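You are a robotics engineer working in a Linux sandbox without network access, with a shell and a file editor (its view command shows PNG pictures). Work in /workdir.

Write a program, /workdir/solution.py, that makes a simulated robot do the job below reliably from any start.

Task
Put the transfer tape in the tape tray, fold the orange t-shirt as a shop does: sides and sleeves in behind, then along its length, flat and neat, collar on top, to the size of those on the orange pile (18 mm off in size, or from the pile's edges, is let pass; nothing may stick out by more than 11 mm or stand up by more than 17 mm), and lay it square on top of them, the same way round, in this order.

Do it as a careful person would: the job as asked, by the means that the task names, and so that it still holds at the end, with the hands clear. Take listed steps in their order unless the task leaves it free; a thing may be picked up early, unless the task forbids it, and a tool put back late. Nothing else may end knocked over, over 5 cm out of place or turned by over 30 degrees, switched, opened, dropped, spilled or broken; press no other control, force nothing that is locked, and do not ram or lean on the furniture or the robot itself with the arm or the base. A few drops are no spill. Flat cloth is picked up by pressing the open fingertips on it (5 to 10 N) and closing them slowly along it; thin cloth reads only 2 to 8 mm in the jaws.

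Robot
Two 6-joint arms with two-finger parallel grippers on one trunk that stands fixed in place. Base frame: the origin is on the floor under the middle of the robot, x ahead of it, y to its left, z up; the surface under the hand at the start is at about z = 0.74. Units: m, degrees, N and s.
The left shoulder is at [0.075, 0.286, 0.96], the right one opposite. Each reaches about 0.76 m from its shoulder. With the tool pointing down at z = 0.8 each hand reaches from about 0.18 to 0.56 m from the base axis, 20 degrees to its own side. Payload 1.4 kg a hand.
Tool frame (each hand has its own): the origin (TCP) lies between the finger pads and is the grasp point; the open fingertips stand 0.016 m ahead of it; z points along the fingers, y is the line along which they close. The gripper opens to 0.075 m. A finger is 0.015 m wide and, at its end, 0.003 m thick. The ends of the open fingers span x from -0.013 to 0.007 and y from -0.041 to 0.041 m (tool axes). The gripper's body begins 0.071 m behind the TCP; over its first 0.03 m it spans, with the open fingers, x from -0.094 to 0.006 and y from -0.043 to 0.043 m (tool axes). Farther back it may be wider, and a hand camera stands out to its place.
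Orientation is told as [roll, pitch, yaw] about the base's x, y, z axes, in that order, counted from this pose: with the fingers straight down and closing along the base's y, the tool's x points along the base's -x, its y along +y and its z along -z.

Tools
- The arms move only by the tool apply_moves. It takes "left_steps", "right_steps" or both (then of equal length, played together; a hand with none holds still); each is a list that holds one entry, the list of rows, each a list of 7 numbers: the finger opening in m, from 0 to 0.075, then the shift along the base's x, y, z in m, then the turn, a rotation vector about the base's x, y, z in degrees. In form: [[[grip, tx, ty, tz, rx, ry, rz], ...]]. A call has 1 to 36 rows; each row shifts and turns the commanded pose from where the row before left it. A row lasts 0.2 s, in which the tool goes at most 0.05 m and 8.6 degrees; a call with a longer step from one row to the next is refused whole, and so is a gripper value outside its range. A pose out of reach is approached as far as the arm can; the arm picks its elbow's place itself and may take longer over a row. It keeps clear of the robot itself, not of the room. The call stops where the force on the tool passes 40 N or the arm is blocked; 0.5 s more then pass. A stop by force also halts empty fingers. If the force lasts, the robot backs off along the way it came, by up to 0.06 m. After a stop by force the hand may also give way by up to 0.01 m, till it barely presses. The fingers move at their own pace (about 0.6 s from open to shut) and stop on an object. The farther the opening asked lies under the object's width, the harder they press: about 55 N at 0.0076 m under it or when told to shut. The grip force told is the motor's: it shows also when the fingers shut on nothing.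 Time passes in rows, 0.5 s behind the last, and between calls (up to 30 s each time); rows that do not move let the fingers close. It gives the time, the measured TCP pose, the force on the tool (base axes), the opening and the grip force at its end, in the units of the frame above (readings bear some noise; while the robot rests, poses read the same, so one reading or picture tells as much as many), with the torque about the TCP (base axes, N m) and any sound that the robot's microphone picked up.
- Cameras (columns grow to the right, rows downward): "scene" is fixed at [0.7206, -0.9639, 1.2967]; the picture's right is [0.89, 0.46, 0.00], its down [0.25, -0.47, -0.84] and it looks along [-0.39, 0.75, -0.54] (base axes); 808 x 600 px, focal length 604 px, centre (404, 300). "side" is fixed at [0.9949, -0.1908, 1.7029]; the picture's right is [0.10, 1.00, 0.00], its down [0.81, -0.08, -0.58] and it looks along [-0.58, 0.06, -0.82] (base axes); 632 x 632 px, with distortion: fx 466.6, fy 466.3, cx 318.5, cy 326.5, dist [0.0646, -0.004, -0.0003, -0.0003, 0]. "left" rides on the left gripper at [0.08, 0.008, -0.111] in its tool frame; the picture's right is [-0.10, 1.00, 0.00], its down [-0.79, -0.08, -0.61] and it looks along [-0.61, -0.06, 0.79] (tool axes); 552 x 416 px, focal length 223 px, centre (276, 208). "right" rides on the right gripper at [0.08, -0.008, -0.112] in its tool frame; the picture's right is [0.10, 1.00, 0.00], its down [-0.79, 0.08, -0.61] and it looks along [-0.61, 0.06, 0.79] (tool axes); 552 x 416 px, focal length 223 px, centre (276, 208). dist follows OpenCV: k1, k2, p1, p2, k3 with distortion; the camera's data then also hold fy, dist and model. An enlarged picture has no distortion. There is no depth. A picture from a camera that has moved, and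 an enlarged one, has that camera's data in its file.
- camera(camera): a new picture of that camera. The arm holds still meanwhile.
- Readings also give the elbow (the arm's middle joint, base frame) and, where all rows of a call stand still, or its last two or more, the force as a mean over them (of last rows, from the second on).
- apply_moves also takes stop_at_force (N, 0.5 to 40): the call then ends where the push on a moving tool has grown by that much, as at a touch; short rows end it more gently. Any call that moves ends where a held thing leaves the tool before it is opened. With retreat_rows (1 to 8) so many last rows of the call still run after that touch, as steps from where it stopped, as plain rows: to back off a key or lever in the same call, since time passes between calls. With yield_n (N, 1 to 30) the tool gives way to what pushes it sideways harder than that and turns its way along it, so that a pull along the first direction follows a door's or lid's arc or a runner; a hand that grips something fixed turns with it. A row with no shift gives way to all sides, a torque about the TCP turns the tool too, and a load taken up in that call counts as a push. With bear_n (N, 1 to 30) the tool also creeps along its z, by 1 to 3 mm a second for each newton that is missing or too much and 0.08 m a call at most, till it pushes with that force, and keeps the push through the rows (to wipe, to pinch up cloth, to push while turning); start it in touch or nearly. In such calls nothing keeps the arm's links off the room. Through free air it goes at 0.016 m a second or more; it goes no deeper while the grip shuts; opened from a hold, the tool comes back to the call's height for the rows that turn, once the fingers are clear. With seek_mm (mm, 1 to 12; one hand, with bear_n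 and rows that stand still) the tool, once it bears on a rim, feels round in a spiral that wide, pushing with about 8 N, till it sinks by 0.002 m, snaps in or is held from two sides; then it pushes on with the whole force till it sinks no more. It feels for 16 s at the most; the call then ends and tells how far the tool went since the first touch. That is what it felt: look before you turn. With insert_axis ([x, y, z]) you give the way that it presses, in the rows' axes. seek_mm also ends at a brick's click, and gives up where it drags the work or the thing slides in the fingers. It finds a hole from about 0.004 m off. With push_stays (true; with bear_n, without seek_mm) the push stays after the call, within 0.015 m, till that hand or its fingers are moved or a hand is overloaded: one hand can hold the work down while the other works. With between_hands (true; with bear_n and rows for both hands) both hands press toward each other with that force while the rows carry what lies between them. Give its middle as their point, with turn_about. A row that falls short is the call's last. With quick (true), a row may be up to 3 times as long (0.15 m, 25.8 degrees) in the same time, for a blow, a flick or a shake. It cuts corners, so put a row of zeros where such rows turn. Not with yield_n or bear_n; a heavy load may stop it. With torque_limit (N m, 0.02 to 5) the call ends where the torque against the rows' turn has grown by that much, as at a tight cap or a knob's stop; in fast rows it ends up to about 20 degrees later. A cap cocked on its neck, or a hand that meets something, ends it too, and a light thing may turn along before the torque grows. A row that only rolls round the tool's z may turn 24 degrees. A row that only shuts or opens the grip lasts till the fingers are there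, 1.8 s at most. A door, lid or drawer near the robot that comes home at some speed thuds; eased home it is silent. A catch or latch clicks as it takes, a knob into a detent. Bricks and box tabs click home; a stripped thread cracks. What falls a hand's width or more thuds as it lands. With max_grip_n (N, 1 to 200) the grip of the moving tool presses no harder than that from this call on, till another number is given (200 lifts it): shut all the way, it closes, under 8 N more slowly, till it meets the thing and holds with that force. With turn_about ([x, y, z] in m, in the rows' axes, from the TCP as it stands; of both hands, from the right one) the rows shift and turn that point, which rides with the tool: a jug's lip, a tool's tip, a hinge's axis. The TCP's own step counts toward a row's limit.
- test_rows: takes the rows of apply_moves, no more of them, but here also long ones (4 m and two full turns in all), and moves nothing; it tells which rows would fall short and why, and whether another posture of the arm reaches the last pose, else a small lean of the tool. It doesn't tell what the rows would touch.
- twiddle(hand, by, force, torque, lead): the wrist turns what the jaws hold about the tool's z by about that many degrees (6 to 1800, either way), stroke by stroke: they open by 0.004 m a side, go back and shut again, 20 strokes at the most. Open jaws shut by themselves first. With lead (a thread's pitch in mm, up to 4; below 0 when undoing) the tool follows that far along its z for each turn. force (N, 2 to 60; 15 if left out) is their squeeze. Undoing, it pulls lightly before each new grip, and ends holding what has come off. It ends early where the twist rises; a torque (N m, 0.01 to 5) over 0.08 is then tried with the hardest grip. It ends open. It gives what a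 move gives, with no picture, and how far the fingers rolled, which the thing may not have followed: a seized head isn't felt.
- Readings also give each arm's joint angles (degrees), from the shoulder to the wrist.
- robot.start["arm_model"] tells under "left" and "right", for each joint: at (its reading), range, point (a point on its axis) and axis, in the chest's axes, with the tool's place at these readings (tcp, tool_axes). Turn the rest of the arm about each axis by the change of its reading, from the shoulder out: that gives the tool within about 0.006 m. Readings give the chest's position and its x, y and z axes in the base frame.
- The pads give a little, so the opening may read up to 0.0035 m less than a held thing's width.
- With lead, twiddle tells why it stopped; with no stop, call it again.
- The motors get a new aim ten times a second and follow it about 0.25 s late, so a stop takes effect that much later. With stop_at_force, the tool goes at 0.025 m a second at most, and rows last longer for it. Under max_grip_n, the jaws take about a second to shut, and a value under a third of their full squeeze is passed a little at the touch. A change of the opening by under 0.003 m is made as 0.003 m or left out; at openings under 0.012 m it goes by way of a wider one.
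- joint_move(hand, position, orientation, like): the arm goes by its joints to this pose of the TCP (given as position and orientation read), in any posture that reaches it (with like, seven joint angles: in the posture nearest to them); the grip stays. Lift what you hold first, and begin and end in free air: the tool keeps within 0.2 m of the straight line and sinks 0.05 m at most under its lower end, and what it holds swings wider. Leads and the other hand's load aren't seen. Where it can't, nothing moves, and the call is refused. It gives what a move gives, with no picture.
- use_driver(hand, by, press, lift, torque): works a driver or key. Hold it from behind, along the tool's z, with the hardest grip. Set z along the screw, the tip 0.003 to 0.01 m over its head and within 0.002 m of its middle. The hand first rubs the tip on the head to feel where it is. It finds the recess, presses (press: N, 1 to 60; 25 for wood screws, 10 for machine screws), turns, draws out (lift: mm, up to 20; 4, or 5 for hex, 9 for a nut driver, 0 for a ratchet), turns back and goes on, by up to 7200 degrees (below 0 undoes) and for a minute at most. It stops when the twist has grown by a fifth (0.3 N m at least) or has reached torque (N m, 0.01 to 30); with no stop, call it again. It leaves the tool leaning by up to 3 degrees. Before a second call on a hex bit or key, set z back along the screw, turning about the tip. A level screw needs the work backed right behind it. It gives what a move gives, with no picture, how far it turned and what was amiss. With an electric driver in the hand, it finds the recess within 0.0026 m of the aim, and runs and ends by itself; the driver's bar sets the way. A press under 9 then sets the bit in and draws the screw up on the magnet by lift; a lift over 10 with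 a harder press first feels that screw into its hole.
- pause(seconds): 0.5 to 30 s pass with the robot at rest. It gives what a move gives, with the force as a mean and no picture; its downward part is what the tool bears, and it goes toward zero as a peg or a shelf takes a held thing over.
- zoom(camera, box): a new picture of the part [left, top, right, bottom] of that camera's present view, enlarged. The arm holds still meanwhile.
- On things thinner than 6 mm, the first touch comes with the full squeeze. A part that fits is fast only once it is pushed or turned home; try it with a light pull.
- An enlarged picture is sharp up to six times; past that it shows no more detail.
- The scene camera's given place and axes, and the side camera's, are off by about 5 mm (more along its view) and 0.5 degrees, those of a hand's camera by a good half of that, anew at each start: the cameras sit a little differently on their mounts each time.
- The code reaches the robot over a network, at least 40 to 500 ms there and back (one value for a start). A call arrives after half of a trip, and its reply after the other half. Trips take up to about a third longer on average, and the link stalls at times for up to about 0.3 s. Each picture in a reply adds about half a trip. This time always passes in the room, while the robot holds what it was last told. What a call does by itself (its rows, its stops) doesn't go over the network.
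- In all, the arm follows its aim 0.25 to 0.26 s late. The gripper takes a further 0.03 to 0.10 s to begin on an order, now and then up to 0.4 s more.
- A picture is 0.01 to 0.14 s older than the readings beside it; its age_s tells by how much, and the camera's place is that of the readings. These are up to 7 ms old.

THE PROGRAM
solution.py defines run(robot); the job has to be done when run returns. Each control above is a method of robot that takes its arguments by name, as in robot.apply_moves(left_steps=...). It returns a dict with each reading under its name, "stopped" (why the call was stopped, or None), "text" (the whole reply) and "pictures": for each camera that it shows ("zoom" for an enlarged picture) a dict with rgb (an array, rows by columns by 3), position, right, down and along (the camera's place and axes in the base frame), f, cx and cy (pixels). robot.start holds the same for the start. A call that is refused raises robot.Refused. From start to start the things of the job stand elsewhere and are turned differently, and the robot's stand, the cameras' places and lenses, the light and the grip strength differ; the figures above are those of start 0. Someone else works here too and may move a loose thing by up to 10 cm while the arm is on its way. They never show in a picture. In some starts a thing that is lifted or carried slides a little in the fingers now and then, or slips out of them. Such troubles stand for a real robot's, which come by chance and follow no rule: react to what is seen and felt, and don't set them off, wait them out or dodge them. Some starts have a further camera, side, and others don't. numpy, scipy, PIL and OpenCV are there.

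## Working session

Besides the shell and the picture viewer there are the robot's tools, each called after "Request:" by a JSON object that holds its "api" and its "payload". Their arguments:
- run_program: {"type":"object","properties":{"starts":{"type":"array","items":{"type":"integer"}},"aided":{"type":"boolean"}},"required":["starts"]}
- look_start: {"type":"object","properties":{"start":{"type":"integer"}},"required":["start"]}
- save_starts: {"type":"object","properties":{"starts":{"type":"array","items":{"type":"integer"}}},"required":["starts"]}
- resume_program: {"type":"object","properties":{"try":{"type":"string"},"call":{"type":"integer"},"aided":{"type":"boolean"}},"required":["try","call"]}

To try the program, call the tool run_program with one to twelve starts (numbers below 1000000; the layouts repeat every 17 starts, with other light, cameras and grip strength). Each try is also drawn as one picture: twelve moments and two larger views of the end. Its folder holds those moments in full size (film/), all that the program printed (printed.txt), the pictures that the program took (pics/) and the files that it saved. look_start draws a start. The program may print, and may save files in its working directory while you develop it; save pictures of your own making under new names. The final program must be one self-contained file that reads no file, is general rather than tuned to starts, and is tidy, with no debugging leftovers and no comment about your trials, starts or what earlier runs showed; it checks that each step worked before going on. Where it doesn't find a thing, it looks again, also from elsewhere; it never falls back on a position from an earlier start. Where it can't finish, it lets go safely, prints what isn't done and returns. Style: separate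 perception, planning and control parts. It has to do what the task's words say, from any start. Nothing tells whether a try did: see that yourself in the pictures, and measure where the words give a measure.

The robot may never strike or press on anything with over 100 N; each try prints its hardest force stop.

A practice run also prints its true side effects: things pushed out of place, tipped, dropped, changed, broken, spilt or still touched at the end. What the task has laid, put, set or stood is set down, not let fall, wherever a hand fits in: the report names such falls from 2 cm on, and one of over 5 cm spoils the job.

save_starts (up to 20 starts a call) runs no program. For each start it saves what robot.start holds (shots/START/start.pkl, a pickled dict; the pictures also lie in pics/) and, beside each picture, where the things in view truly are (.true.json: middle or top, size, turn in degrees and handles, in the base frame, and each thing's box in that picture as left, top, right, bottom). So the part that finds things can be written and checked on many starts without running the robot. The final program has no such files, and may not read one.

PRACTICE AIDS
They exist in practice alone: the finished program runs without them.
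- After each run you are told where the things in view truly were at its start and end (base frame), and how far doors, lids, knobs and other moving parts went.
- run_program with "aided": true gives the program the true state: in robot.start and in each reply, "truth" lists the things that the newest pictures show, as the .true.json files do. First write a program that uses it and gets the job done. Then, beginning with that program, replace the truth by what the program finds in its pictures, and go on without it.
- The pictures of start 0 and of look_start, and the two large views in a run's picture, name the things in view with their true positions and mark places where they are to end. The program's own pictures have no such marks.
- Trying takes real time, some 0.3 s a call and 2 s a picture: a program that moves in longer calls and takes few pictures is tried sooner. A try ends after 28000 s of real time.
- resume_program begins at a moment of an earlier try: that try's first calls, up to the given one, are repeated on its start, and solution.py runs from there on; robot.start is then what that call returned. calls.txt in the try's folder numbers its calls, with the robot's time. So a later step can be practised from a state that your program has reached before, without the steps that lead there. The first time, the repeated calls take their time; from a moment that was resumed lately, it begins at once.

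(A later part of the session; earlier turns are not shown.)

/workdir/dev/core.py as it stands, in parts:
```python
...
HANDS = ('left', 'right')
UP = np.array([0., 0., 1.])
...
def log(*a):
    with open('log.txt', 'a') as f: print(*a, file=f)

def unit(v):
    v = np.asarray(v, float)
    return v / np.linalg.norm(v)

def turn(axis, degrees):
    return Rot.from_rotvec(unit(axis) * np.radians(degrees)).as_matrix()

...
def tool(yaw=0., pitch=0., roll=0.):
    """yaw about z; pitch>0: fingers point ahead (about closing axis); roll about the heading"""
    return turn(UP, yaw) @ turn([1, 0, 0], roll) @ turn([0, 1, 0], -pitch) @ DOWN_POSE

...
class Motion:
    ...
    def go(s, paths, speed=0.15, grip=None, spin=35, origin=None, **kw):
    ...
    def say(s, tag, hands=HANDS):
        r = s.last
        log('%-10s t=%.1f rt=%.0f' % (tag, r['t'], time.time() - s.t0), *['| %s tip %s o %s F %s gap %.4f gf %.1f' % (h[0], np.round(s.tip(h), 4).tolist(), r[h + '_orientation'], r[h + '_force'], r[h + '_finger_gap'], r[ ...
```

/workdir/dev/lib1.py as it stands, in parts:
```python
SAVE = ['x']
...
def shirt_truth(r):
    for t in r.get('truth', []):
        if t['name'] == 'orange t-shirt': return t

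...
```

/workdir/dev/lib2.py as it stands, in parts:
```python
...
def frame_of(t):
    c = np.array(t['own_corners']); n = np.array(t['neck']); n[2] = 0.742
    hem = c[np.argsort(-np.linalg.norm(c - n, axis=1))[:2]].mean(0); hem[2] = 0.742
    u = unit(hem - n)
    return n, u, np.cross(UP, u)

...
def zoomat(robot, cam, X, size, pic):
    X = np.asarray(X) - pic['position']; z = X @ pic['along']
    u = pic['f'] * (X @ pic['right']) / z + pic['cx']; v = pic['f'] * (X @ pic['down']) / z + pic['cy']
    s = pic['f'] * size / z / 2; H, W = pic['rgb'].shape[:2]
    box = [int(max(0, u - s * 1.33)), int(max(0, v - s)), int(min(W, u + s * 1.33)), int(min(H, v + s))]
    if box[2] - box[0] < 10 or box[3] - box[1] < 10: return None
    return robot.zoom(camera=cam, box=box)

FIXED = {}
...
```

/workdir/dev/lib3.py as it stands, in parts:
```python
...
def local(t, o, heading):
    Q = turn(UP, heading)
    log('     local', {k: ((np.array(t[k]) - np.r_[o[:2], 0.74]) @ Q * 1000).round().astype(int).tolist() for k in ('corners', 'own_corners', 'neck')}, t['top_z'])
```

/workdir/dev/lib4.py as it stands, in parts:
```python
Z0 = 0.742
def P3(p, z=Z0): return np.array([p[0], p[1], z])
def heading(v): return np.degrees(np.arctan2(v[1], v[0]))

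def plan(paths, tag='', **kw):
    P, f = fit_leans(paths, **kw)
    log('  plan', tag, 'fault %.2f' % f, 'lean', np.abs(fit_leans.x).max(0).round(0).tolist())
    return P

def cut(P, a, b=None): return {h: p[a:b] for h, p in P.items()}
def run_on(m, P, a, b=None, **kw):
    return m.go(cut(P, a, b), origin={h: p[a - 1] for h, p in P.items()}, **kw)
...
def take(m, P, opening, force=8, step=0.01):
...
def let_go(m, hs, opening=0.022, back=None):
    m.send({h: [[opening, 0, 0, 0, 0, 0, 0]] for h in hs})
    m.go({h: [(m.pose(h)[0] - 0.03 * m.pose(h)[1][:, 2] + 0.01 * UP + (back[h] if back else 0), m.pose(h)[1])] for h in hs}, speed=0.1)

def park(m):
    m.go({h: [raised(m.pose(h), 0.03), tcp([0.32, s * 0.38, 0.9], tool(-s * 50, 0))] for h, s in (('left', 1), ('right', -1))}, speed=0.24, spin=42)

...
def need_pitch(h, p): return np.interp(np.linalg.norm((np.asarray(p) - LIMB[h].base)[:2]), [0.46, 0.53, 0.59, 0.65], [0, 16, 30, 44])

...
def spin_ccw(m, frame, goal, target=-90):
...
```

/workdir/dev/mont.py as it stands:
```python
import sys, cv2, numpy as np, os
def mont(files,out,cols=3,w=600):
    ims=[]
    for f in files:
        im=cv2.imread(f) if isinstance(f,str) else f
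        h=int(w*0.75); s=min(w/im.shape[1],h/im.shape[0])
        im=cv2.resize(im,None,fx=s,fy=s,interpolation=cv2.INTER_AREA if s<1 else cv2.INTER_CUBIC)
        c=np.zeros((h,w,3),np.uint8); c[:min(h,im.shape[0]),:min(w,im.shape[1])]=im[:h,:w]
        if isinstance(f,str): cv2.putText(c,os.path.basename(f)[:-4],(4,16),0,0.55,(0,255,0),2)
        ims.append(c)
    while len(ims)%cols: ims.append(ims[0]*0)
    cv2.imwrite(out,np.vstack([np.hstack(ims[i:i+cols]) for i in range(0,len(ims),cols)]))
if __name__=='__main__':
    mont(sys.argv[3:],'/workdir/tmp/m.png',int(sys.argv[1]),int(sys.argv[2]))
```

View /workdir/tmp/m.png

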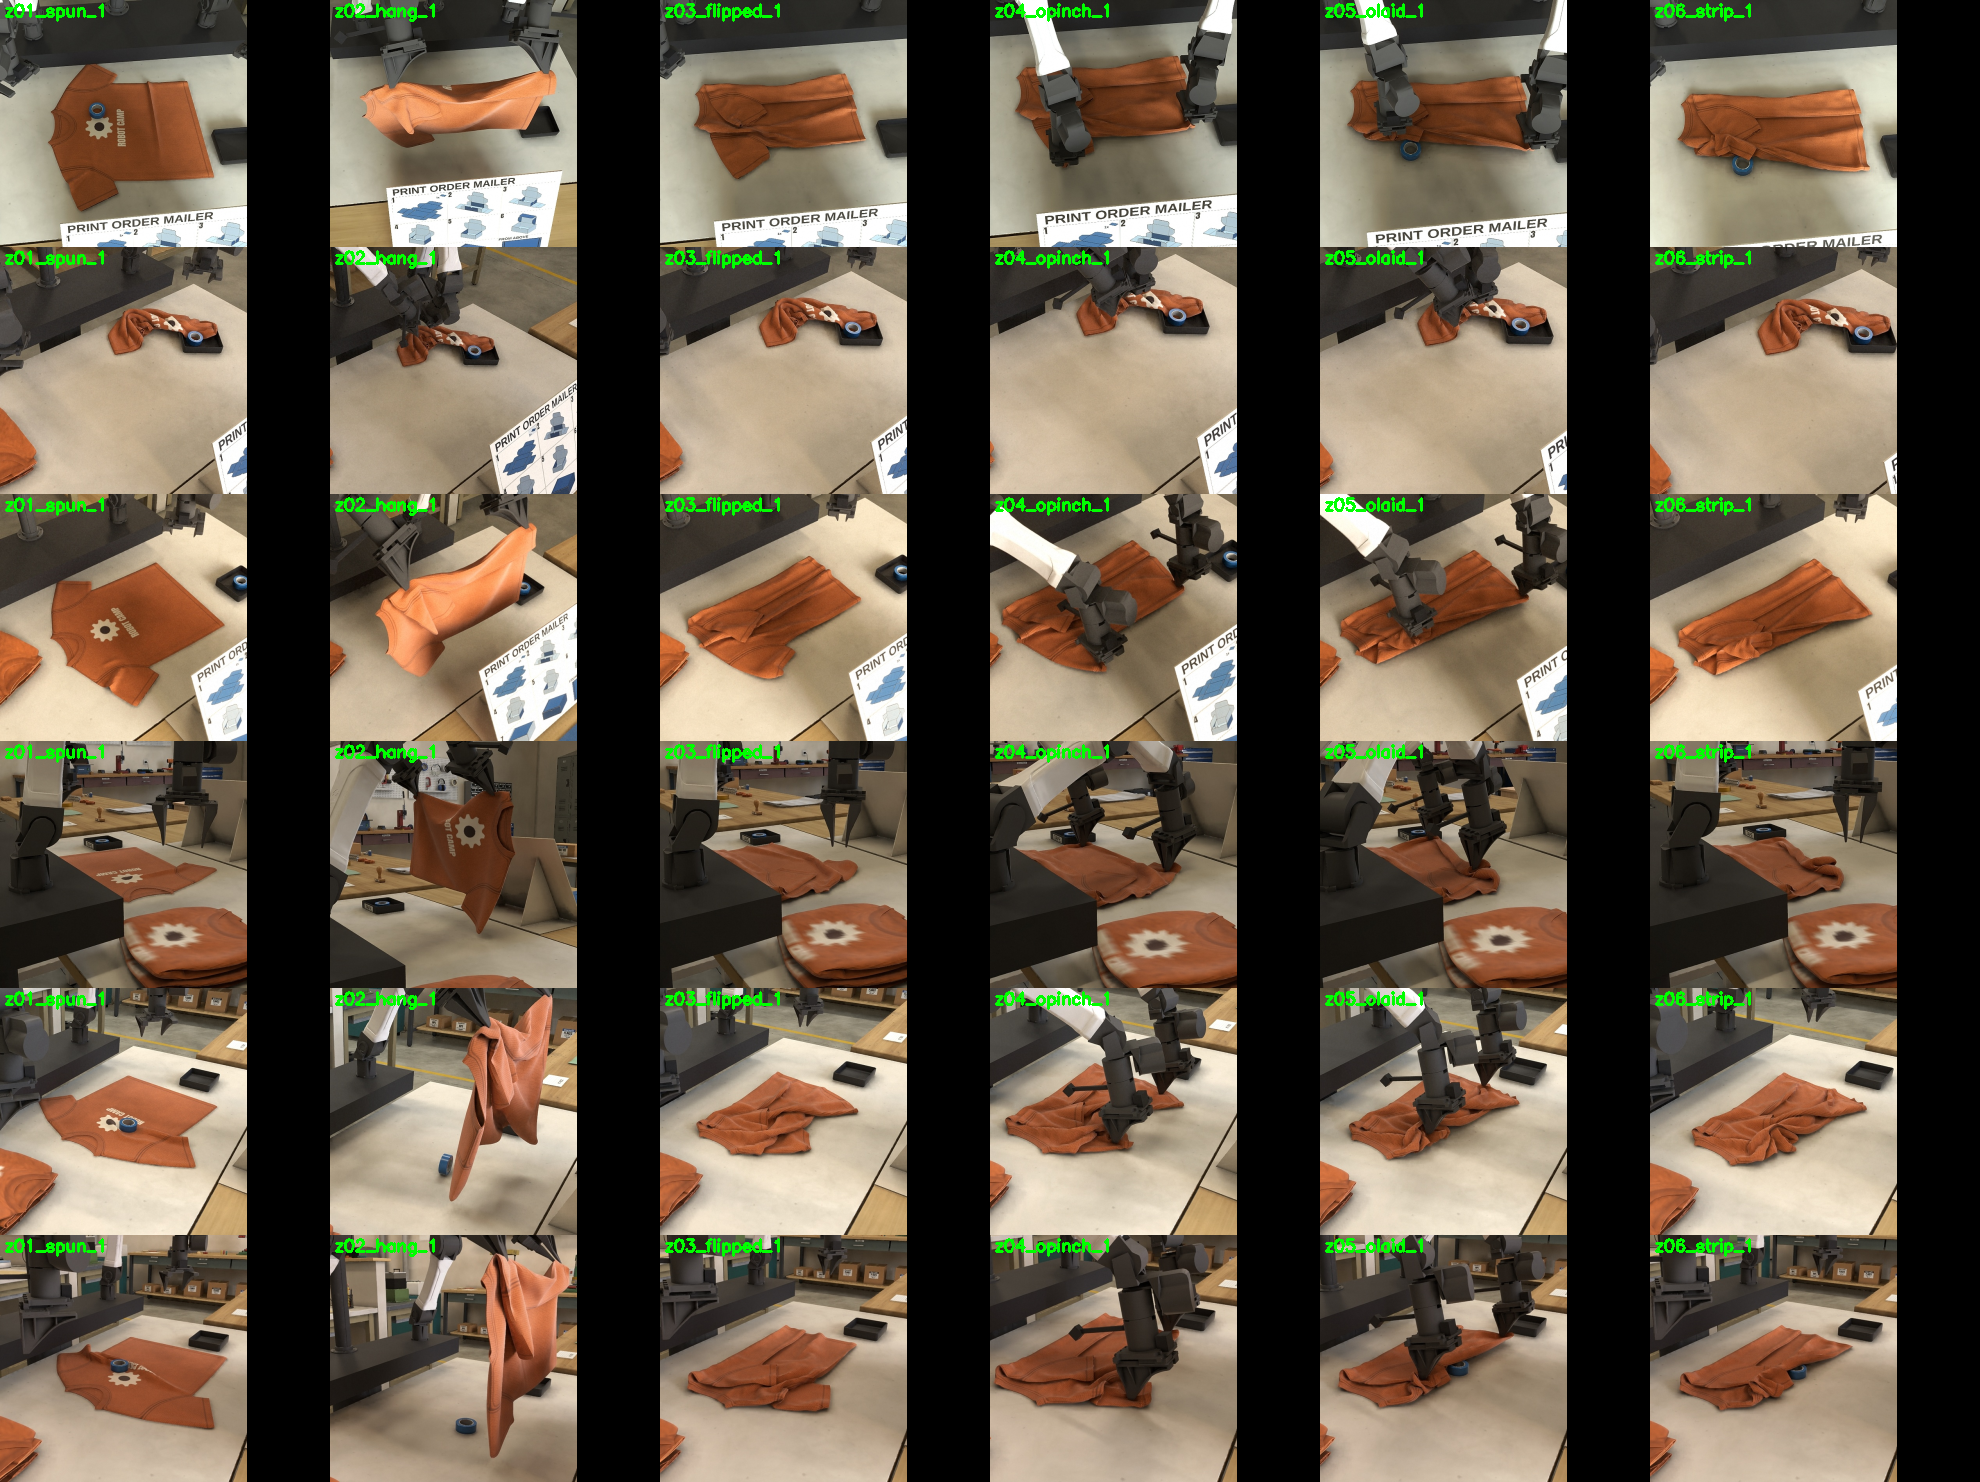

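View /workdir/start0/pics/000_side.png

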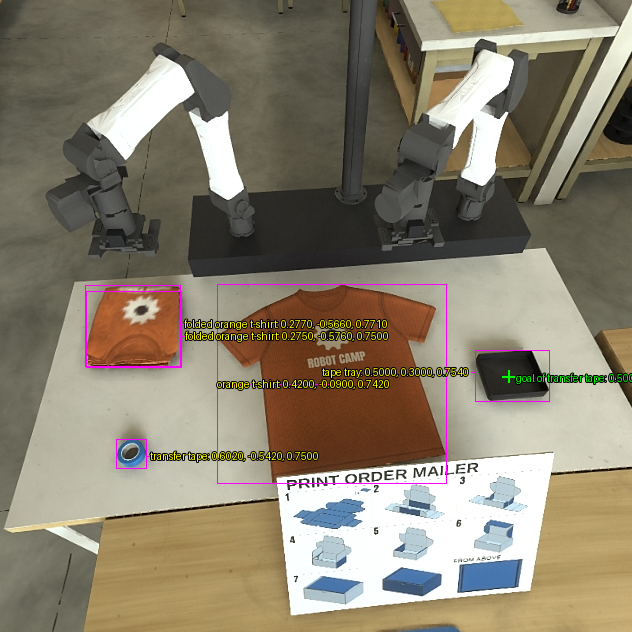

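```bash
cd /workdir; for d in runs/00[6-9]_start41 runs/01[0-6]_start41; do echo $d $(ls $d | grep jpg | tr '\n' ' '); done; cat runs/006_start41/log.txt | cut -c1-260 | tail -22; wc -l runs/006_start41/calls.txt; head -3 runs/01[0-5]_start41/calls.txt
```

```text
runs/006_start41 v01_spun.jpg v02_Atop.jpg v03_Afolded.jpg v04_Btop.jpg v05_Bfolded.jpg
runs/007_start41 z01_pinched_0.jpg z01_pinched_1.jpg z02_half_0.jpg z02_half_1.jpg z03_hang_0.jpg z03_hang_1.jpg z04_laying_0.jpg z04_laying_1.jpg z05_end_0.jpg z05_end_1.jpg
runs/008_start41 z01_spun_0.jpg z01_spun_1.jpg z02_pinched_0.jpg z02_pinched_1.jpg z03_half_0.jpg z03_half_1.jpg z04_hang_0.jpg z04_hang_1.jpg z05_laying_0.jpg z05_laying_1.jpg z06_packet_0.jpg z06_packet_1.jpg
runs/009_start41 z01_pinched_0.jpg z01_pinched_1.jpg z02_lift8_0.jpg z02_lift8_1.jpg z03_lift16_0.jpg z03_lift16_1.jpg z04_lift27_0.jpg z04_lift27_1.jpg
runs/010_start41 z01_pinched_0.jpg z01_pinched_1.jpg
runs/011_start41 z01_drag0_0.jpg z01_drag0_1.jpg z02_drag1_0.jpg z02_drag1_1.jpg z03_drag2_0.jpg z03_drag2_1.jpg z04_drag3_0.jpg z04_drag3_1.jpg z05_done_0.jpg z05_done_1.jpg
runs/012_start41 z01_drag0_0.jpg z01_drag0_1.jpg z02_drag1_0.jpg z02_drag1_1.jpg z03_drag2_0.jpg z03_drag2_1.jpg z04_drag3_0.jpg z04_drag3_1.jpg z05_drag4_0.jpg z05_drag4_1.jpg z06_done_0.jpg z06_done_1.jpg
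runs/013_start41 z01_pinched_0.jpg z01_pinched_1.jpg z02_hang_0.jpg z02_hang_1.jpg z03_laying_0.jpg z03_laying_1.jpg z04_packet_0.jpg z04_packet_1.jpg
runs/014_start41 z01_pinched_0.jpg z01_pinched_1.jpg z02_hang_0.jpg z02_hang_1.jpg z03_laying_0.jpg z03_laying_1.jpg z04_packet_0.jpg z04_packet_1.jpg
runs/015_start41 z01_pinched_0.jpg z01_pinched_1.jpg z02_up_0.jpg z02_up_1.jpg z03_over_0.jpg z03_over_1.jpg z04_laying_0.jpg z04_laying_1.jpg z05_packet_0.jpg z05_packet_1.jpg
runs/016_start41 z01_drag0_0.jpg z01_drag0_1.jpg z02_drag1_0.jpg z02_drag1_1.jpg z03_drag2_0.jpg z03_drag2_1.jpg z04_drag3_0.jpg z04_drag3_1.jpg z05_done_0.jpg z05_done_1.jpg
/workdir/runs/006_start41
{'opening': 0.045, 'roll': 20}
turned     t=12.8 rt=54 | l tip [0.5297, 0.1434, 0.7427] o [-0.4, 0.0, -88.3] F [-3.4, 0.6, 3.7] gap 0.0700 gf 0.2 | r tip [0.2459, -0.1635, 0.7434] o [3.2, -1.1, -18.5] F [2.0, -1.2, 6.6] gap 0.0700 gf 0.6
  PIC spun [[0.232, -0.289], [0.586, -0.266], [0.653, 0.122], [0.108, 0.078]] neck [0.374, 0.198, 0.742] top 0.752 hemw 0.355 span 0.547
over       t=20.9 rt=68 | l tip [0.4846, 0.1391, 0.7514] o [0.2, -0.1, -85.8] F [-0.7, -0.9, 0.3] gap 0.0450 gf 0.2 | r tip [0.5123, -0.2389, 0.7503] o [0.1, 0.1, 94.2] F [-0.5, -0.7, -0.1] gap 0.0450 gf 0.0
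bear       t=23.0 rt=78 | l tip [0.4848, 0.1386, 0.7423] o [0.3, -0.1, -85.8] F [-1.5, 0.5, 5.2] gap 0.0450 gf 0.2 | r tip [0.5142, -0.2385, 0.7407] o [-0.2, 0.0, 94.2] F [-2.5, 0.3, 3.2] gap 0.0448 gf 0.1
closed     t=27.4 rt=113 | l tip [0.4877, 0.1392, 0.7423] o [0.9, 0.2, -86.1] F [0.0, 0.7, 4.1] gap 0.0034 gf 51.6 | r tip [0.5187, -0.2398, 0.7406] o [-1.0, 0.6, 94.2] F [-0.5, 0.0, 5.1] gap 0.0031 gf 52.1
top        t=30.5 rt=137 | l tip [0.3225, 0.1303, 0.916] o [-0.9, 0.2, -85.8] F [0.7, -0.8, -1.2] gap 0.0034 gf 52.0 | r tip [0.3477, -0.2474, 0.9165] o [1.0, -0.3, 94.5] F [1.1, 0.1, -0.8] gap 0.0031 gf 51.1
  PIC Atop [[0.253, -0.292], [0.37, -0.275], [0.349, 0.107], [0.129, 0.083]] neck [0.316, 0.192, 0.822] top 0.932 hemw 0.170 span 0.223
laid       t=35.0 rt=175 | l tip [0.5067, 0.1408, 0.7544] o [-9.6, -5.0, -85.9] F [-2.3, 1.2, 0.3] gap 0.0034 gf 52.2 | r tip [0.5386, -0.2343, 0.7505] o [8.3, -1.1, 94.1] F [3.4, -0.5, 0.3] gap 0.0031 gf 51.9
  PIC Afolded [[0.274, -0.289], [0.507, -0.264], [0.397, 0.095], [0.149, 0.086]] neck [0.417, 0.199, 0.742] top 0.765 hemw 0.234 span 0.248
over       t=44.1 rt=198 | l tip [0.3194, 0.1238, 0.7516] o [-0.1, -0.2, -85.9] F [-0.3, -0.7, 0.0] gap 0.0454 gf 0.0 | r tip [0.3492, -0.2522, 0.7522] o [-0.4, 0.0, 94.5] F [-1.7, -0.1, -0.2] gap 0.0450 gf 0.0
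bear       t=46.1 rt=208 | l tip [0.3195, 0.1236, 0.7427] o [0.0, -0.3, -85.9] F [-0.7, -0.5, 6.3] gap 0.0455 gf 0.2 | r tip [0.35, -0.2515, 0.7398] o [-0.4, 0.1, 94.7] F [-1.4, 0.3, 7.0] gap 0.0448 gf 0.0
closed     t=54.9 rt=276 | l tip [0.3208, 0.1237, 0.7424] o [0.4, 0.0, -85.6] F [0.1, 0.0, 7.7] gap 0.0049 gf 9.3 | r tip [0.353, -0.252, 0.7396] o [-1.0, 0.6, 94.9] F [-1.3, 0.3, 7.2] gap 0.0045 gf 6.8
top        t=58.1 rt=297 | l tip [0.4739, 0.1367, 0.9234] o [2.5, -1.7, -85.8] F [1.9, -1.8, -0.2] gap 0.0049 gf 9.0 | r tip [0.499, -0.2384, 0.9206] o [0.5, -0.5, 94.7] F [-2.5, 0.0, -1.5] gap 0.0043 gf 6.0
  PIC Btop [[0.487, -0.27], [0.499, -0.267], [0.394, 0.094], [0.431, 0.096]] neck [0.467, 0.2, 0.837] top 0.94 hemw 0.123 span 0.061
laid       t=62.4 rt=327 | l tip [0.2904, 0.1229, 0.7521] o [20.1, -0.7, -86.0] F [0.7, -0.3, -0.1] gap 0.0049 gf 9.5 | r tip [0.3217, -0.2534, 0.7495] o [-20.2, -1.0, 94.5] F [-0.2, 0.0, -0.1] gap 0.0043 gf 5.9
  PIC Bfolded [[0.382, -0.28], [0.483, -0.267], [0.393, 0.093], [0.403, 0.09]] neck [0.369, 0.196, 0.742] top 0.765 hemw 0.102 span 0.012
34 runs/006_start41/calls.txt
==> runs/010_start41/calls.txt <==
1 2.9 s apply_moves
2 5.9 s apply_moves
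3 7.4 s apply_moves

==> runs/011_start41/calls.txt <==
1 2.9 s apply_moves
2 5.9 s apply_moves
3 7.4 s apply_moves

==> runs/012_start41/calls.txt <==
1 2.9 s apply_moves
2 5.9 s apply_moves
3 7.4 s apply_moves

==> runs/013_start41/calls.txt <==
1 2.9 s apply_moves
2 5.9 s apply_moves
3 7.4 s apply_moves

==> runs/014_start41/calls.txt <==
1 2.9 s apply_moves
2 5.9 s apply_moves
3 7.4 s apply_moves

==> runs/015_start41/calls.txt <==
1 2.9 s apply_moves
2 5.9 s apply_moves
3 7.4 s apply_moves
```

```bash
cd /workdir; python3 dev/mont.py 4 480 runs/008_start41/z0[2-6]_*_1.jpg runs/008_start41/z04_hang_0.jpg runs/008_start41/z06_packet_0.jpg runs/013_start41/z0[1-4]_*_1.jpg runs/013_start41/z02_hang_0.jpg
```

```text
(no output)
```

View /workdir/tmp/m.png

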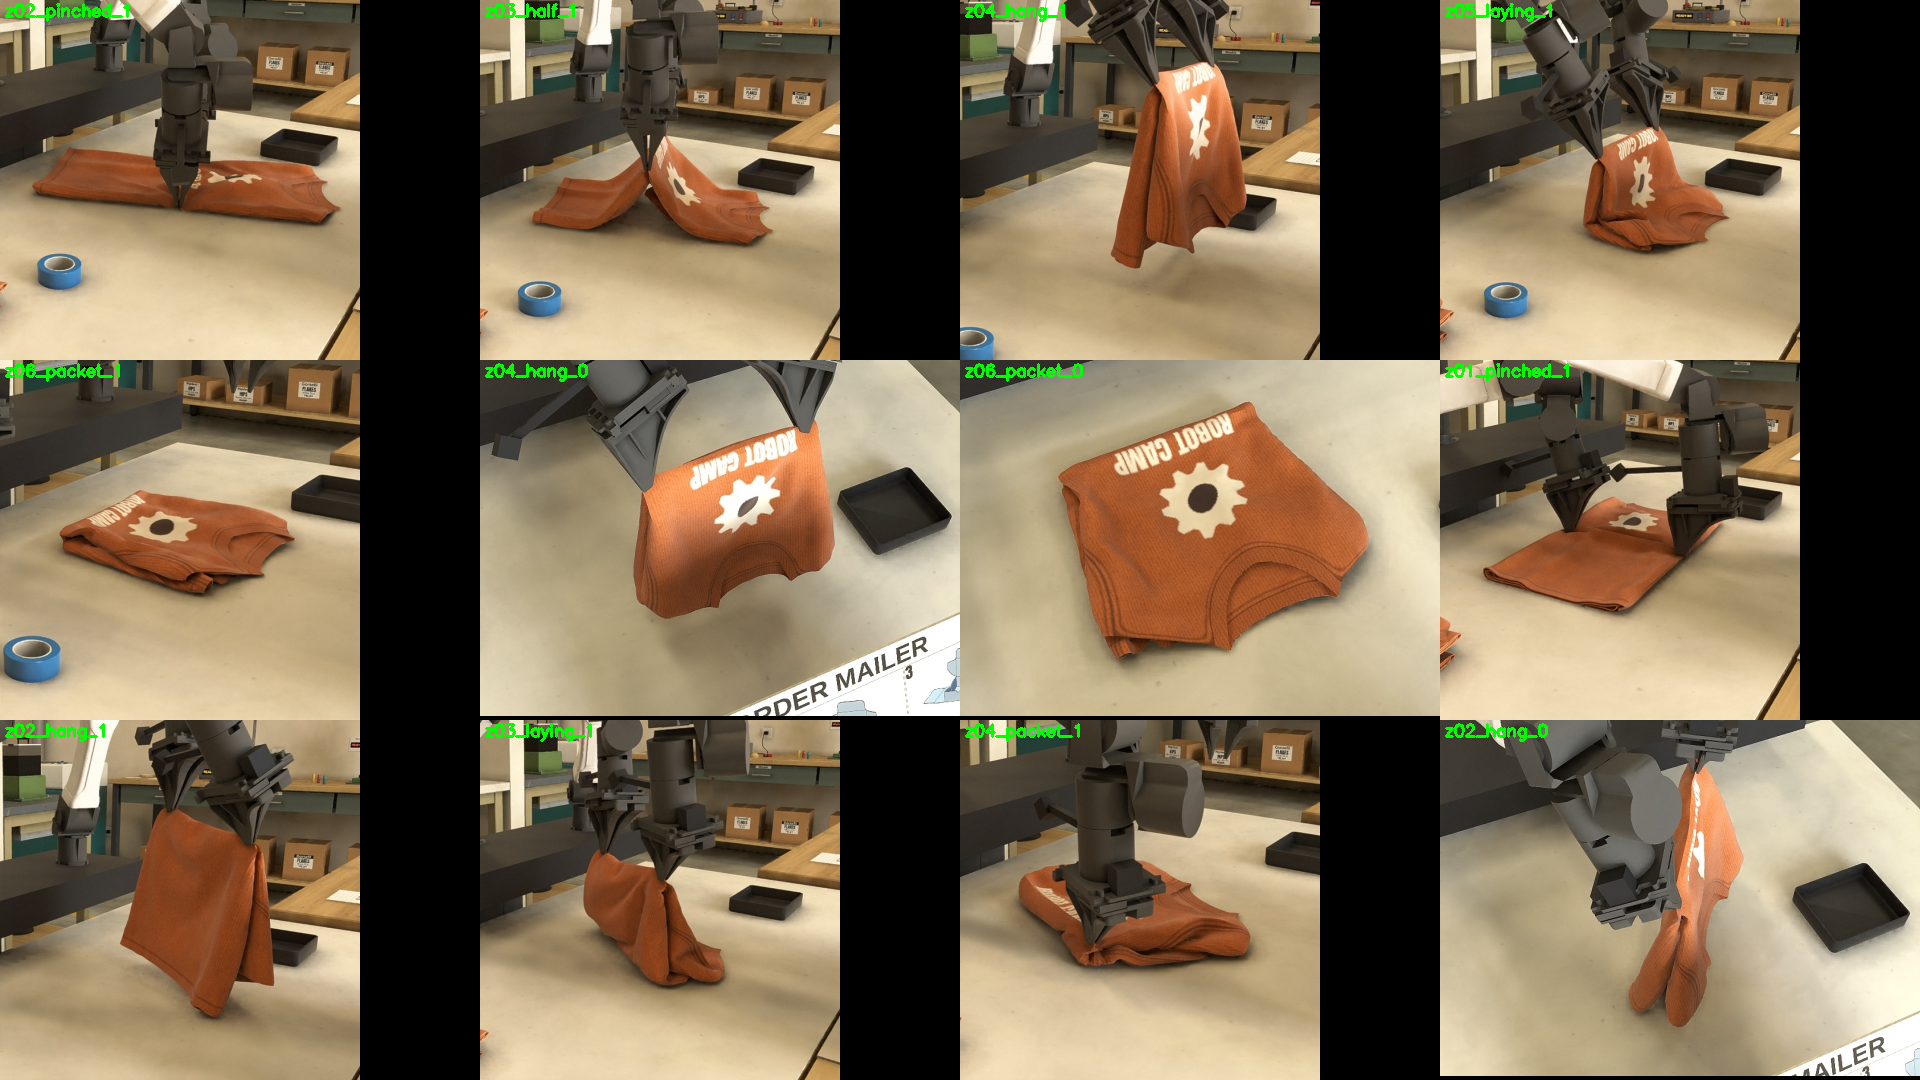

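```bash
cd /workdir/dev; cat > lib5.py <<'EOF'

def which(robot):
    import os, re
    return int(re.search(r'start(\d+)', os.getcwd()).group(1))

def snap(robot, tag, X, size=0.45, cams=('side',)):
    ims = []; t = None
    for c in cams:
        if c not in FIXED:
            st = robot.start.get('pictures', {})
            FIXED[c] = st[c] if c in st else robot.camera(camera=c)['pictures'][c]
        r = zoomat(robot, c, X, size, FIXED[c])
        if r is None: continue
        ims.append(r['pictures']['zoom']['rgb']); t = shirt_truth(r) or t
    for i, p in enumerate(ims): cv2.imwrite('z%02d_%s_%d.jpg' % (len(SAVE), tag, i), p[:, :, ::-1])
    SAVE.append(tag)
    if t: log('  PIC', tag, {k: t[k] for k in ('corners', 'own_corners', 'neck', 'top_z')})
    return t

def flip_fold(m, robot, frame, half=0.10, endx=0.26, endy=0., opening=0.03, top=0.385, hangx=0.68, us=(0.06, 0.45), bow=0., speed=0.14, pull=0.004, endlean=0):
    n, u, v = frame; far = -v
    us = {'right': us[0], 'left': us[1]}; S = {'right': 1, 'left': -1}; paths = {}
    for h in HANDS:
        a = n + us[h] * u + half * far; e = np.array([endx, endy + us[h] - 0.24 - S[h] * pull, Z0]); g = P3([hangx, e[1]], Z0 + top)
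        pts = [a] + [a + f * (g - a) * [f, f, 1] for f in (0.08, 0.3, 0.55, 0.8, 1)]
        pts += [e + (g - e) * [x, 0, x + bow * 4 * x * (1 - x)] + (1 - x) * 0.01 * UP for x in (0.85, 0.65, 0.45, 0.27, 0.12, 0)]
        yaws = np.interp(range(12), [0, 5], [heading(far), 0]) + 90 * S[h]
        lean = np.interp(range(12), [8, 11], [0, endlean])
        paths[h] = [(p, turn([0, -1, 0], l) @ tool(y)) for p, y, l in zip(pts, yaws, lean)]
    P = plan(paths, 'flip', level=[0])
    take(m, P, opening)
    m.go(cut(P, 1, 2), speed=0.1); m.say('lifted')
    m.go(cut(P, 2, 6), speed=0.2); m.say('hang')
    run_on(m, P, 6, speed=speed); m.say('laid')
    let_go(m, HANDS); park(m)

def fold_over(m, robot, t, width=0.212, lost=0.015, opening=0.025, arch=0.55, inset=0.012, hemaxis='x', endpitch=45, endz=0.02):
    c = np.array(t['own_corners']); c[:, 2] = Z0
    k = np.array(t['corners']); k[:, 2] = Z0; k = k[np.argsort(k[:, 0])[:2]]; k = k[np.argsort(k[:, 1])]
    u = unit(k[1] - k[0]); far = np.cross(u, UP); o = k[0]
    hem = c[:2][np.argmax(c[:2, 0])]; sl = c[2:][np.argmax(c[2:, 0])]; paths = {}
    log('from near fold: hem %.3f sleeve %.3f neck %.3f' % ((hem - o) @ far, (sl - o) @ far, (np.array(t['neck']) - o) @ far))
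    for h, a in (('left', hem - inset * (far + u)), ('right', sl - inset * 1.6 * far)):
        r = (a - o) @ far - width - lost / 2
        ths = np.radians([0, 25, 60, 90, 120, 150, 180])
        pts = [a + r * (np.cos(th) - 1) * far + (arch * r * np.sin(th) + endz * min(1, th)) * UP for th in ths]
        p0 = need_pitch(h, a); yaw = heading(far) - (90 if h == 'left' and hemaxis == 'x' else 0)
        if h == 'left' and hemaxis == 'x': p0 = 0
        paths[h] = [(p, turn(-u, p0 + (endpitch - p0) * th / np.pi) @ tool(yaw)) for p, th in zip(pts, ths)]
        log(h, a, r)
    P = plan(paths, 'over', level=[0])
    take(m, P, opening)
    m.go(cut(P, 1, 2), speed=0.1); m.say('lifted')
    m.go(cut(P, 2, 4), speed=0.12)
    snap(robot, 'omid', o + 0.2 * far + 0.24 * u, 0.5)
    run_on(m, P, 4, speed=0.12); m.say('laid')
    snap(robot, 'olaid', o + 0.15 * far + 0.24 * u, 0.5)
    let_go(m, HANDS); park(m)
    return o, heading(far)
EOF
cat > e14.py <<'EOF'
VAR = {7: ({}, {}), 3: (dict(bow=0.1), dict(arch=0.8)), 14: (dict(bow=-0.08), dict(hemaxis='y')), 24: (dict(speed=0.24), dict(endpitch=15)),
       0: (dict(endlean=20), dict(opening=0.018, inset=0.008)), 12: (dict(hangx=0.65), dict(arch=0.3)), 41: (dict(top=0.36), dict(endz=0.04)), 58: (dict(us=(0.04, 0.465)), dict(opening=0.035, inset=0.017))}
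def run(robot):
    m = Motion(robot)
    v1, v2 = VAR[which(robot)]; log(v1, v2)
    r = robot.start; t = shirt_truth(r)
    n, u, v = frame_of(t); y0 = (n + 0.25 * u)[1]
    park(m)
    yc = min(y0 + 0.06, 0.06)
    spin_ccw(m, (n, u, v), (0.385, yc), target=-84)
    t = snap(robot, 'spun', [0.385, yc, Z0], 0.6)
    flip_fold(m, robot, frame_of(t), endy=yc, **v1)
    t = snap(robot, 'flipped', [0.42, yc, Z0], 0.55); local(t, [0.26, yc], 0)
    o, a = fold_over(m, robot, t, **v2)
    t = snap(robot, 'strip', [0.37, yc, Z0], 0.5); local(t, o, a)
EOF
cat > build.sh <<'EOF'
#!/bin/bash
cd /workdir/dev; cat core.py lib1.py lib2.py lib3.py plan.py lib4.py lib5.py "$@" > ../solution.py; python3 -m py_compile ../solution.py
EOF
chmod +x build.sh; ./build.sh e14.py
```

```text
(no output)
```

Request:
{"api": "run_program", "payload": {"starts": [7,3,14,24,0,12,41,58], "aided": true}}

```text
start 7: the program ran to its end; ended at 59 s after 32 calls; force stops 0; side effects: none; picture: runs/018_start7/film.png
truly, at the start (base frame, m): transfer tape middle [0.439, -0.358, 0.75], turned -157.0 degrees; tape tray top [0.5, 0.3, 0.744], turned -90.0 degrees; orange t-shirt middle [0.418, -0.103, 0.742], its own corners (two of the hem, then the upper outer ends) [[0.674, -0.29, 0.742], [0.681, 0.074, 0.743], [0.297, 0.174, 0.743], [0.286, -0.375, 0.743]], the middle of its top edge [0.194, -0.099, 0.742], 100% lying open; folded orange t-shirt middle [0.32, -0.545, 0.771], turned -82.0 degrees; tape tray middle [0.5, 0.3, 0.754], turned -90.0 degrees; folded orange t-shirt middle [0.322, -0.548, 0.75], turned -85.0 degrees
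truly, at the end (base frame, m): transfer tape middle [0.441, -0.36, 0.75], turned -159.0 degrees; tape tray top [0.5, 0.3, 0.744], turned -90.0 degrees; orange t-shirt middle [0.363, -0.079, 0.747], its own corners (two of the hem, then the upper outer ends) [[0.34, 0.183, 0.748], [0.396, 0.177, 0.754], [0.387, -0.232, 0.766], [0.428, -0.204, 0.756]], the middle of its top edge [0.356, -0.297, 0.742], 52% lying open; folded orange t-shirt middle [0.32, -0.545, 0.771], turned -82.0 degrees; folded orange t-shirt middle [0.322, -0.548, 0.75], turned -85.0 degrees; tape tray middle [0.5, 0.3, 0.754], turned -90.0 degrees

start 3: the program ran to its end; ended at 67 s after 32 calls; force stops 0; side effects: none; picture: runs/018_start3/film.png
truly, at the start (base frame, m): transfer tape middle [0.529, -0.421, 0.75], turned -23.0 degrees; tape tray top [0.5, 0.45, 0.744], turned -90.0 degrees; orange t-shirt middle [0.429, 0.049, 0.742], its own corners (two of the hem, then the upper outer ends) [[0.678, -0.147, 0.742], [0.698, 0.217, 0.743], [0.318, 0.331, 0.743], [0.287, -0.217, 0.743]], the middle of its top edge [0.205, 0.062, 0.742], 100% lying open; folded orange t-shirt middle [0.318, -0.399, 0.771], turned -82.0 degrees; folded orange t-shirt middle [0.32, -0.402, 0.75], turned -85.0 degrees; tape tray middle [0.5, 0.45, 0.754], turned -90.0 degrees
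truly, at the end (base frame, m): transfer tape middle [0.529, -0.421, 0.75], turned -23.0 degrees; tape tray top [0.5, 0.45, 0.744], turned -90.0 degrees; orange t-shirt middle [0.361, 0.034, 0.748], its own corners (two of the hem, then the upper outer ends) [[0.34, 0.294, 0.748], [0.521, 0.245, 0.742], [0.368, -0.091, 0.779], [0.435, -0.084, 0.749]], the middle of its top edge [0.36, -0.182, 0.742], 53% lying open; folded orange t-shirt middle [0.318, -0.399, 0.771], turned -82.0 degrees; folded orange t-shirt middle [0.32, -0.402, 0.75], turned -85.0 degrees; tape tray middle [0.5, 0.45, 0.754], turned -90.0 degrees

start 14: the program ran to its end; ended at 67 s after 32 calls; force stops 0; side effects: none; picture: runs/018_start14/film.png
truly, at the start (base frame, m): transfer tape middle [0.665, -0.256, 0.75], turned 87.0 degrees; tape tray top [0.5, 0.5, 0.744], turned -90.0 degrees; orange t-shirt middle [0.412, 0.091, 0.742], its own corners (two of the hem, then the upper outer ends) [[0.681, -0.076, 0.742], [0.661, 0.288, 0.743], [0.27, 0.358, 0.743], [0.301, -0.19, 0.743]], the middle of its top edge [0.188, 0.079, 0.742], 100% lying open; folded orange t-shirt middle [0.313, -0.324, 0.771], turned -67.0 degrees; folded orange t-shirt middle [0.315, -0.329, 0.75], turned -70.0 degrees; tape tray middle [0.5, 0.5, 0.754], turned -90.0 degrees
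truly, at the end (base frame, m): transfer tape middle [0.665, -0.256, 0.75], turned 87.0 degrees; tape tray top [0.5, 0.5, 0.744], turned -90.0 degrees; orange t-shirt middle [0.365, 0.034, 0.748], its own corners (two of the hem, then the upper outer ends) [[0.336, 0.291, 0.748], [0.522, 0.26, 0.742], [0.397, -0.095, 0.769], [0.432, -0.082, 0.752]], the middle of its top edge [0.359, -0.18, 0.742], 57% lying open; folded orange t-shirt middle [0.313, -0.324, 0.771], turned -67.0 degrees; folded orange t-shirt middle [0.315, -0.329, 0.75], turned -70.0 degrees; tape tray middle [0.5, 0.5, 0.754], turned -90.0 degrees

start 24: the program ran to its end; ended at 61 s after 32 calls; force stops 0; side effects: none; picture: runs/018_start24/film.png
truly, at the start (base frame, m): transfer tape middle [0.439, -0.358, 0.75], turned -157.0 degrees; tape tray top [0.5, 0.3, 0.744], turned -90.0 degrees; orange t-shirt middle [0.418, -0.103, 0.742], its own corners (two of the hem, then the upper outer ends) [[0.674, -0.29, 0.742], [0.681, 0.074, 0.743], [0.297, 0.174, 0.743], [0.286, -0.375, 0.743]], the middle of its top edge [0.194, -0.099, 0.742], 100% lying open; tape tray middle [0.5, 0.3, 0.754], turned -90.0 degrees; folded orange t-shirt middle [0.32, -0.545, 0.771], turned -82.0 degrees; folded orange t-shirt middle [0.322, -0.548, 0.75], turned -85.0 degrees
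truly, at the end (base frame, m): transfer tape middle [0.44, -0.359, 0.75], turned -157.0 degrees; tape tray top [0.5, 0.3, 0.744], turned -90.0 degrees; orange t-shirt middle [0.365, -0.075, 0.747], its own corners (two of the hem, then the upper outer ends) [[0.345, 0.186, 0.75], [0.388, 0.181, 0.756], [0.387, -0.219, 0.769], [0.437, -0.203, 0.748]], the middle of its top edge [0.361, -0.294, 0.742], 50% lying open; folded orange t-shirt middle [0.32, -0.545, 0.771], turned -82.0 degrees; folded orange t-shirt middle [0.322, -0.548, 0.75], turned -85.0 degrees; tape tray middle [0.5, 0.3, 0.754], turned -90.0 degrees

start 0: the program ran to its end; ended at 70 s after 32 calls; force stops 0; side effects: none; picture: runs/018_start0/film.png
truly, at the start (base frame, m): transfer tape middle [0.602, -0.542, 0.75], turned -166.0 degrees; tape tray top [0.5, 0.3, 0.744], turned -90.0 degrees; orange t-shirt middle [0.42, -0.09, 0.742], its own corners (two of the hem, then the upper outer ends) [[0.691, -0.255, 0.742], [0.667, 0.109, 0.743], [0.276, 0.176, 0.743], [0.311, -0.372, 0.743]], the middle of its top edge [0.196, -0.104, 0.742], 100% lying open; folded orange t-shirt middle [0.277, -0.566, 0.771], turned -91.0 degrees; folded orange t-shirt middle [0.275, -0.576, 0.75], turned -94.0 degrees; tape tray middle [0.5, 0.3, 0.754], turned -90.0 degrees
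truly, at the end (base frame, m): transfer tape middle [0.602, -0.542, 0.75], turned -166.0 degrees; tape tray top [0.5, 0.3, 0.744], turned -90.0 degrees; orange t-shirt middle [0.362, -0.052, 0.747], its own corners (two of the hem, then the upper outer ends) [[0.333, 0.207, 0.753], [0.4, 0.204, 0.751], [0.379, -0.179, 0.782], [0.427, -0.18, 0.745]], the middle of its top edge [0.357, -0.271, 0.742], 54% lying open; folded orange t-shirt middle [0.277, -0.566, 0.771], turned -91.0 degrees; folded orange t-shirt middle [0.275, -0.576, 0.75], turned -94.0 degrees; tape tray middle [0.5, 0.3, 0.754], turned -90.0 degrees
truly, parts that move: blue mailer tuck flap turns from 90 (shut) to 0 (open) degrees: -0 at the start, -0 to -0 on the way, -0 at the end

start 12: the program ran to its end; ended at 66 s after 32 calls; force stops 1, the hardest at 51 N; side effects: none; picture: runs/018_start12/film.png
truly, at the start (base frame, m): transfer tape middle [0.655, -0.387, 0.75], turned 60.0 degrees; tape tray top [0.55, 0.35, 0.744], turned -90.0 degrees; orange t-shirt middle [0.466, -0.048, 0.742], its own corners (two of the hem, then the upper outer ends) [[0.723, -0.234, 0.742], [0.728, 0.13, 0.743], [0.344, 0.228, 0.743], [0.335, -0.32, 0.743]], the middle of its top edge [0.242, -0.044, 0.742], 100% lying open; folded orange t-shirt middle [0.41, -0.479, 0.771], turned -91.0 degrees; folded orange t-shirt middle [0.408, -0.489, 0.75], turned -93.0 degrees; tape tray middle [0.55, 0.35, 0.754], turned -90.0 degrees
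truly, at the end (base frame, m): transfer tape middle [0.655, -0.387, 0.75], turned 60.0 degrees; tape tray top [0.55, 0.35, 0.744], turned -90.0 degrees; orange t-shirt middle [0.488, -0.134, 0.758], its own corners (two of the hem, then the upper outer ends) [[0.712, -0.033, 0.752], [0.423, 0.012, 0.742], [0.586, -0.162, 0.755], [0.425, -0.189, 0.745]], the middle of its top edge [0.372, -0.225, 0.742], 37% lying open; folded orange t-shirt middle [0.41, -0.479, 0.771], turned -91.0 degrees; folded orange t-shirt middle [0.408, -0.489, 0.75], turned -93.0 degrees; tape tray middle [0.55, 0.35, 0.754], turned -90.0 degrees
truly, parts that move: blue mailer tuck flap turns from 90 (shut) to 0 (open) degrees: -0 at the start, -0 to -0 on the way, -0 at the end; blue mailer left lid wing turns from 90 (shut) to 0 (open) degrees: 0 at the start, 0 to 0 on the way, 0 at the end

start 41: the program crashed; ended at 0 s after 1 calls; force stops 0; side effects: none; picture: runs/018_start41/film.png
truly, at the start (base frame, m): transfer tape middle [0.439, -0.358, 0.75], turned -157.0 degrees; tape tray top [0.5, 0.3, 0.744], turned -90.0 degrees; orange t-shirt middle [0.418, -0.103, 0.742], its own corners (two of the hem, then the upper outer ends) [[0.674, -0.29, 0.742], [0.681, 0.074, 0.743], [0.297, 0.174, 0.743], [0.286, -0.375, 0.743]], the middle of its top edge [0.194, -0.099, 0.742], 100% lying open; folded orange t-shirt middle [0.32, -0.545, 0.771], turned -82.0 degrees; folded orange t-shirt middle [0.322, -0.548, 0.75], turned -85.0 degrees; tape tray middle [0.5, 0.3, 0.754], turned -90.0 degrees
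truly, at the end (base frame, m): transfer tape middle [0.439, -0.358, 0.75], turned -157.0 degrees; tape tray top [0.5, 0.3, 0.744], turned -90.0 degrees; orange t-shirt middle [0.418, -0.103, 0.742], its own corners (two of the hem, then the upper outer ends) [[0.674, -0.29, 0.742], [0.681, 0.074, 0.743], [0.297, 0.174, 0.743], [0.286, -0.375, 0.743]], the middle of its top edge [0.194, -0.099, 0.742], 100% lying open; folded orange t-shirt middle [0.32, -0.545, 0.771], turned -82.0 degrees; folded orange t-shirt middle [0.322, -0.548, 0.75], turned -85.0 degrees; tape tray middle [0.5, 0.3, 0.754], turned -90.0 degrees
Traceback (most recent call last):
  File "solution.py", line 571, in run
    park(m)
    ~~~~^^^
  File "solution.py", line 441, in park
    m.go({h: [raised(m.pose(h), 0.03), tcp([0.32, s * 0.38, 0.9], tool(-s * 50, 0))] for h, s in (('left', 1), ('right', -1))}, speed=0.24, spin=42)
    ~~~~^^^^^^^^^^^^^^^^^^^^^^^^^^^^^^^^^^^^^^^^^^^^^^^^^^^^^^^^^^^^^^^^^^^^^^^^^^^^^^^^^^^^^^^^^^^^^^^^^^^^^^^^^^^^^^^^^^^^^^^^^^^^^^^^^^^^^^^^^^^^
  File "solution.py", line 109, in go
    return s.send(rows, **kw)
           ~~~~~~^^^^^^^^^^^^
  File "solution.py", line 90, in send
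    s.last = s.robot.apply_moves(**{h + '_steps': [[[float(x) for x in row] for row in r[i:i + 36]]] for h, r in rows.items()}, **kw)
             ~~~~~~~~~~~~~~~~~~~^^^^^^^^^^^^^^^^^^^^^^^^^^^^^^^^^^^^^^^^^^^^^^^^^^^^^^^^^^^^^^^^^^^^^^^^^^^^^^^^^^^^^^^^^^^^^^^^^^^^^
Refused: 0.0751 is not a number from 0 to 0.075

start 58: the program ran to its end; ended at 71 s after 32 calls; force stops 0; side effects: none; picture: runs/018_start58/film.png
truly, at the start (base frame, m): transfer tape middle [0.439, -0.358, 0.75], turned -157.0 degrees; tape tray top [0.5, 0.3, 0.744], turned -90.0 degrees; orange t-shirt middle [0.418, -0.103, 0.742], its own corners (two of the hem, then the upper outer ends) [[0.674, -0.29, 0.742], [0.681, 0.074, 0.743], [0.297, 0.174, 0.743], [0.286, -0.375, 0.743]], the middle of its top edge [0.194, -0.099, 0.742], 100% lying open; folded orange t-shirt middle [0.32, -0.545, 0.771], turned -82.0 degrees; folded orange t-shirt middle [0.322, -0.548, 0.75], turned -85.0 degrees; tape tray middle [0.5, 0.3, 0.754], turned -90.0 degrees
truly, at the end (base frame, m): transfer tape middle [0.441, -0.36, 0.75], turned -159.0 degrees; tape tray top [0.5, 0.3, 0.744], turned -90.0 degrees; orange t-shirt middle [0.461, -0.212, 0.755], its own corners (two of the hem, then the upper outer ends) [[0.662, -0.147, 0.743], [0.421, -0.219, 0.742], [0.598, -0.249, 0.741], [0.426, -0.284, 0.757]], the middle of its top edge [0.344, -0.309, 0.742], 36% lying open; folded orange t-shirt middle [0.32, -0.545, 0.771], turned -82.0 degrees; folded orange t-shirt middle [0.322, -0.548, 0.75], turned -85.0 degrees; mailer leaflet middle [0.821, -0.02, 0.873], turned 90.0 degrees
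truly, parts that move: blue mailer tuck flap turns from 90 (shut) to 0 (open) degrees: -0 at the start, -0 to -0 on the way, -0 at the end
```

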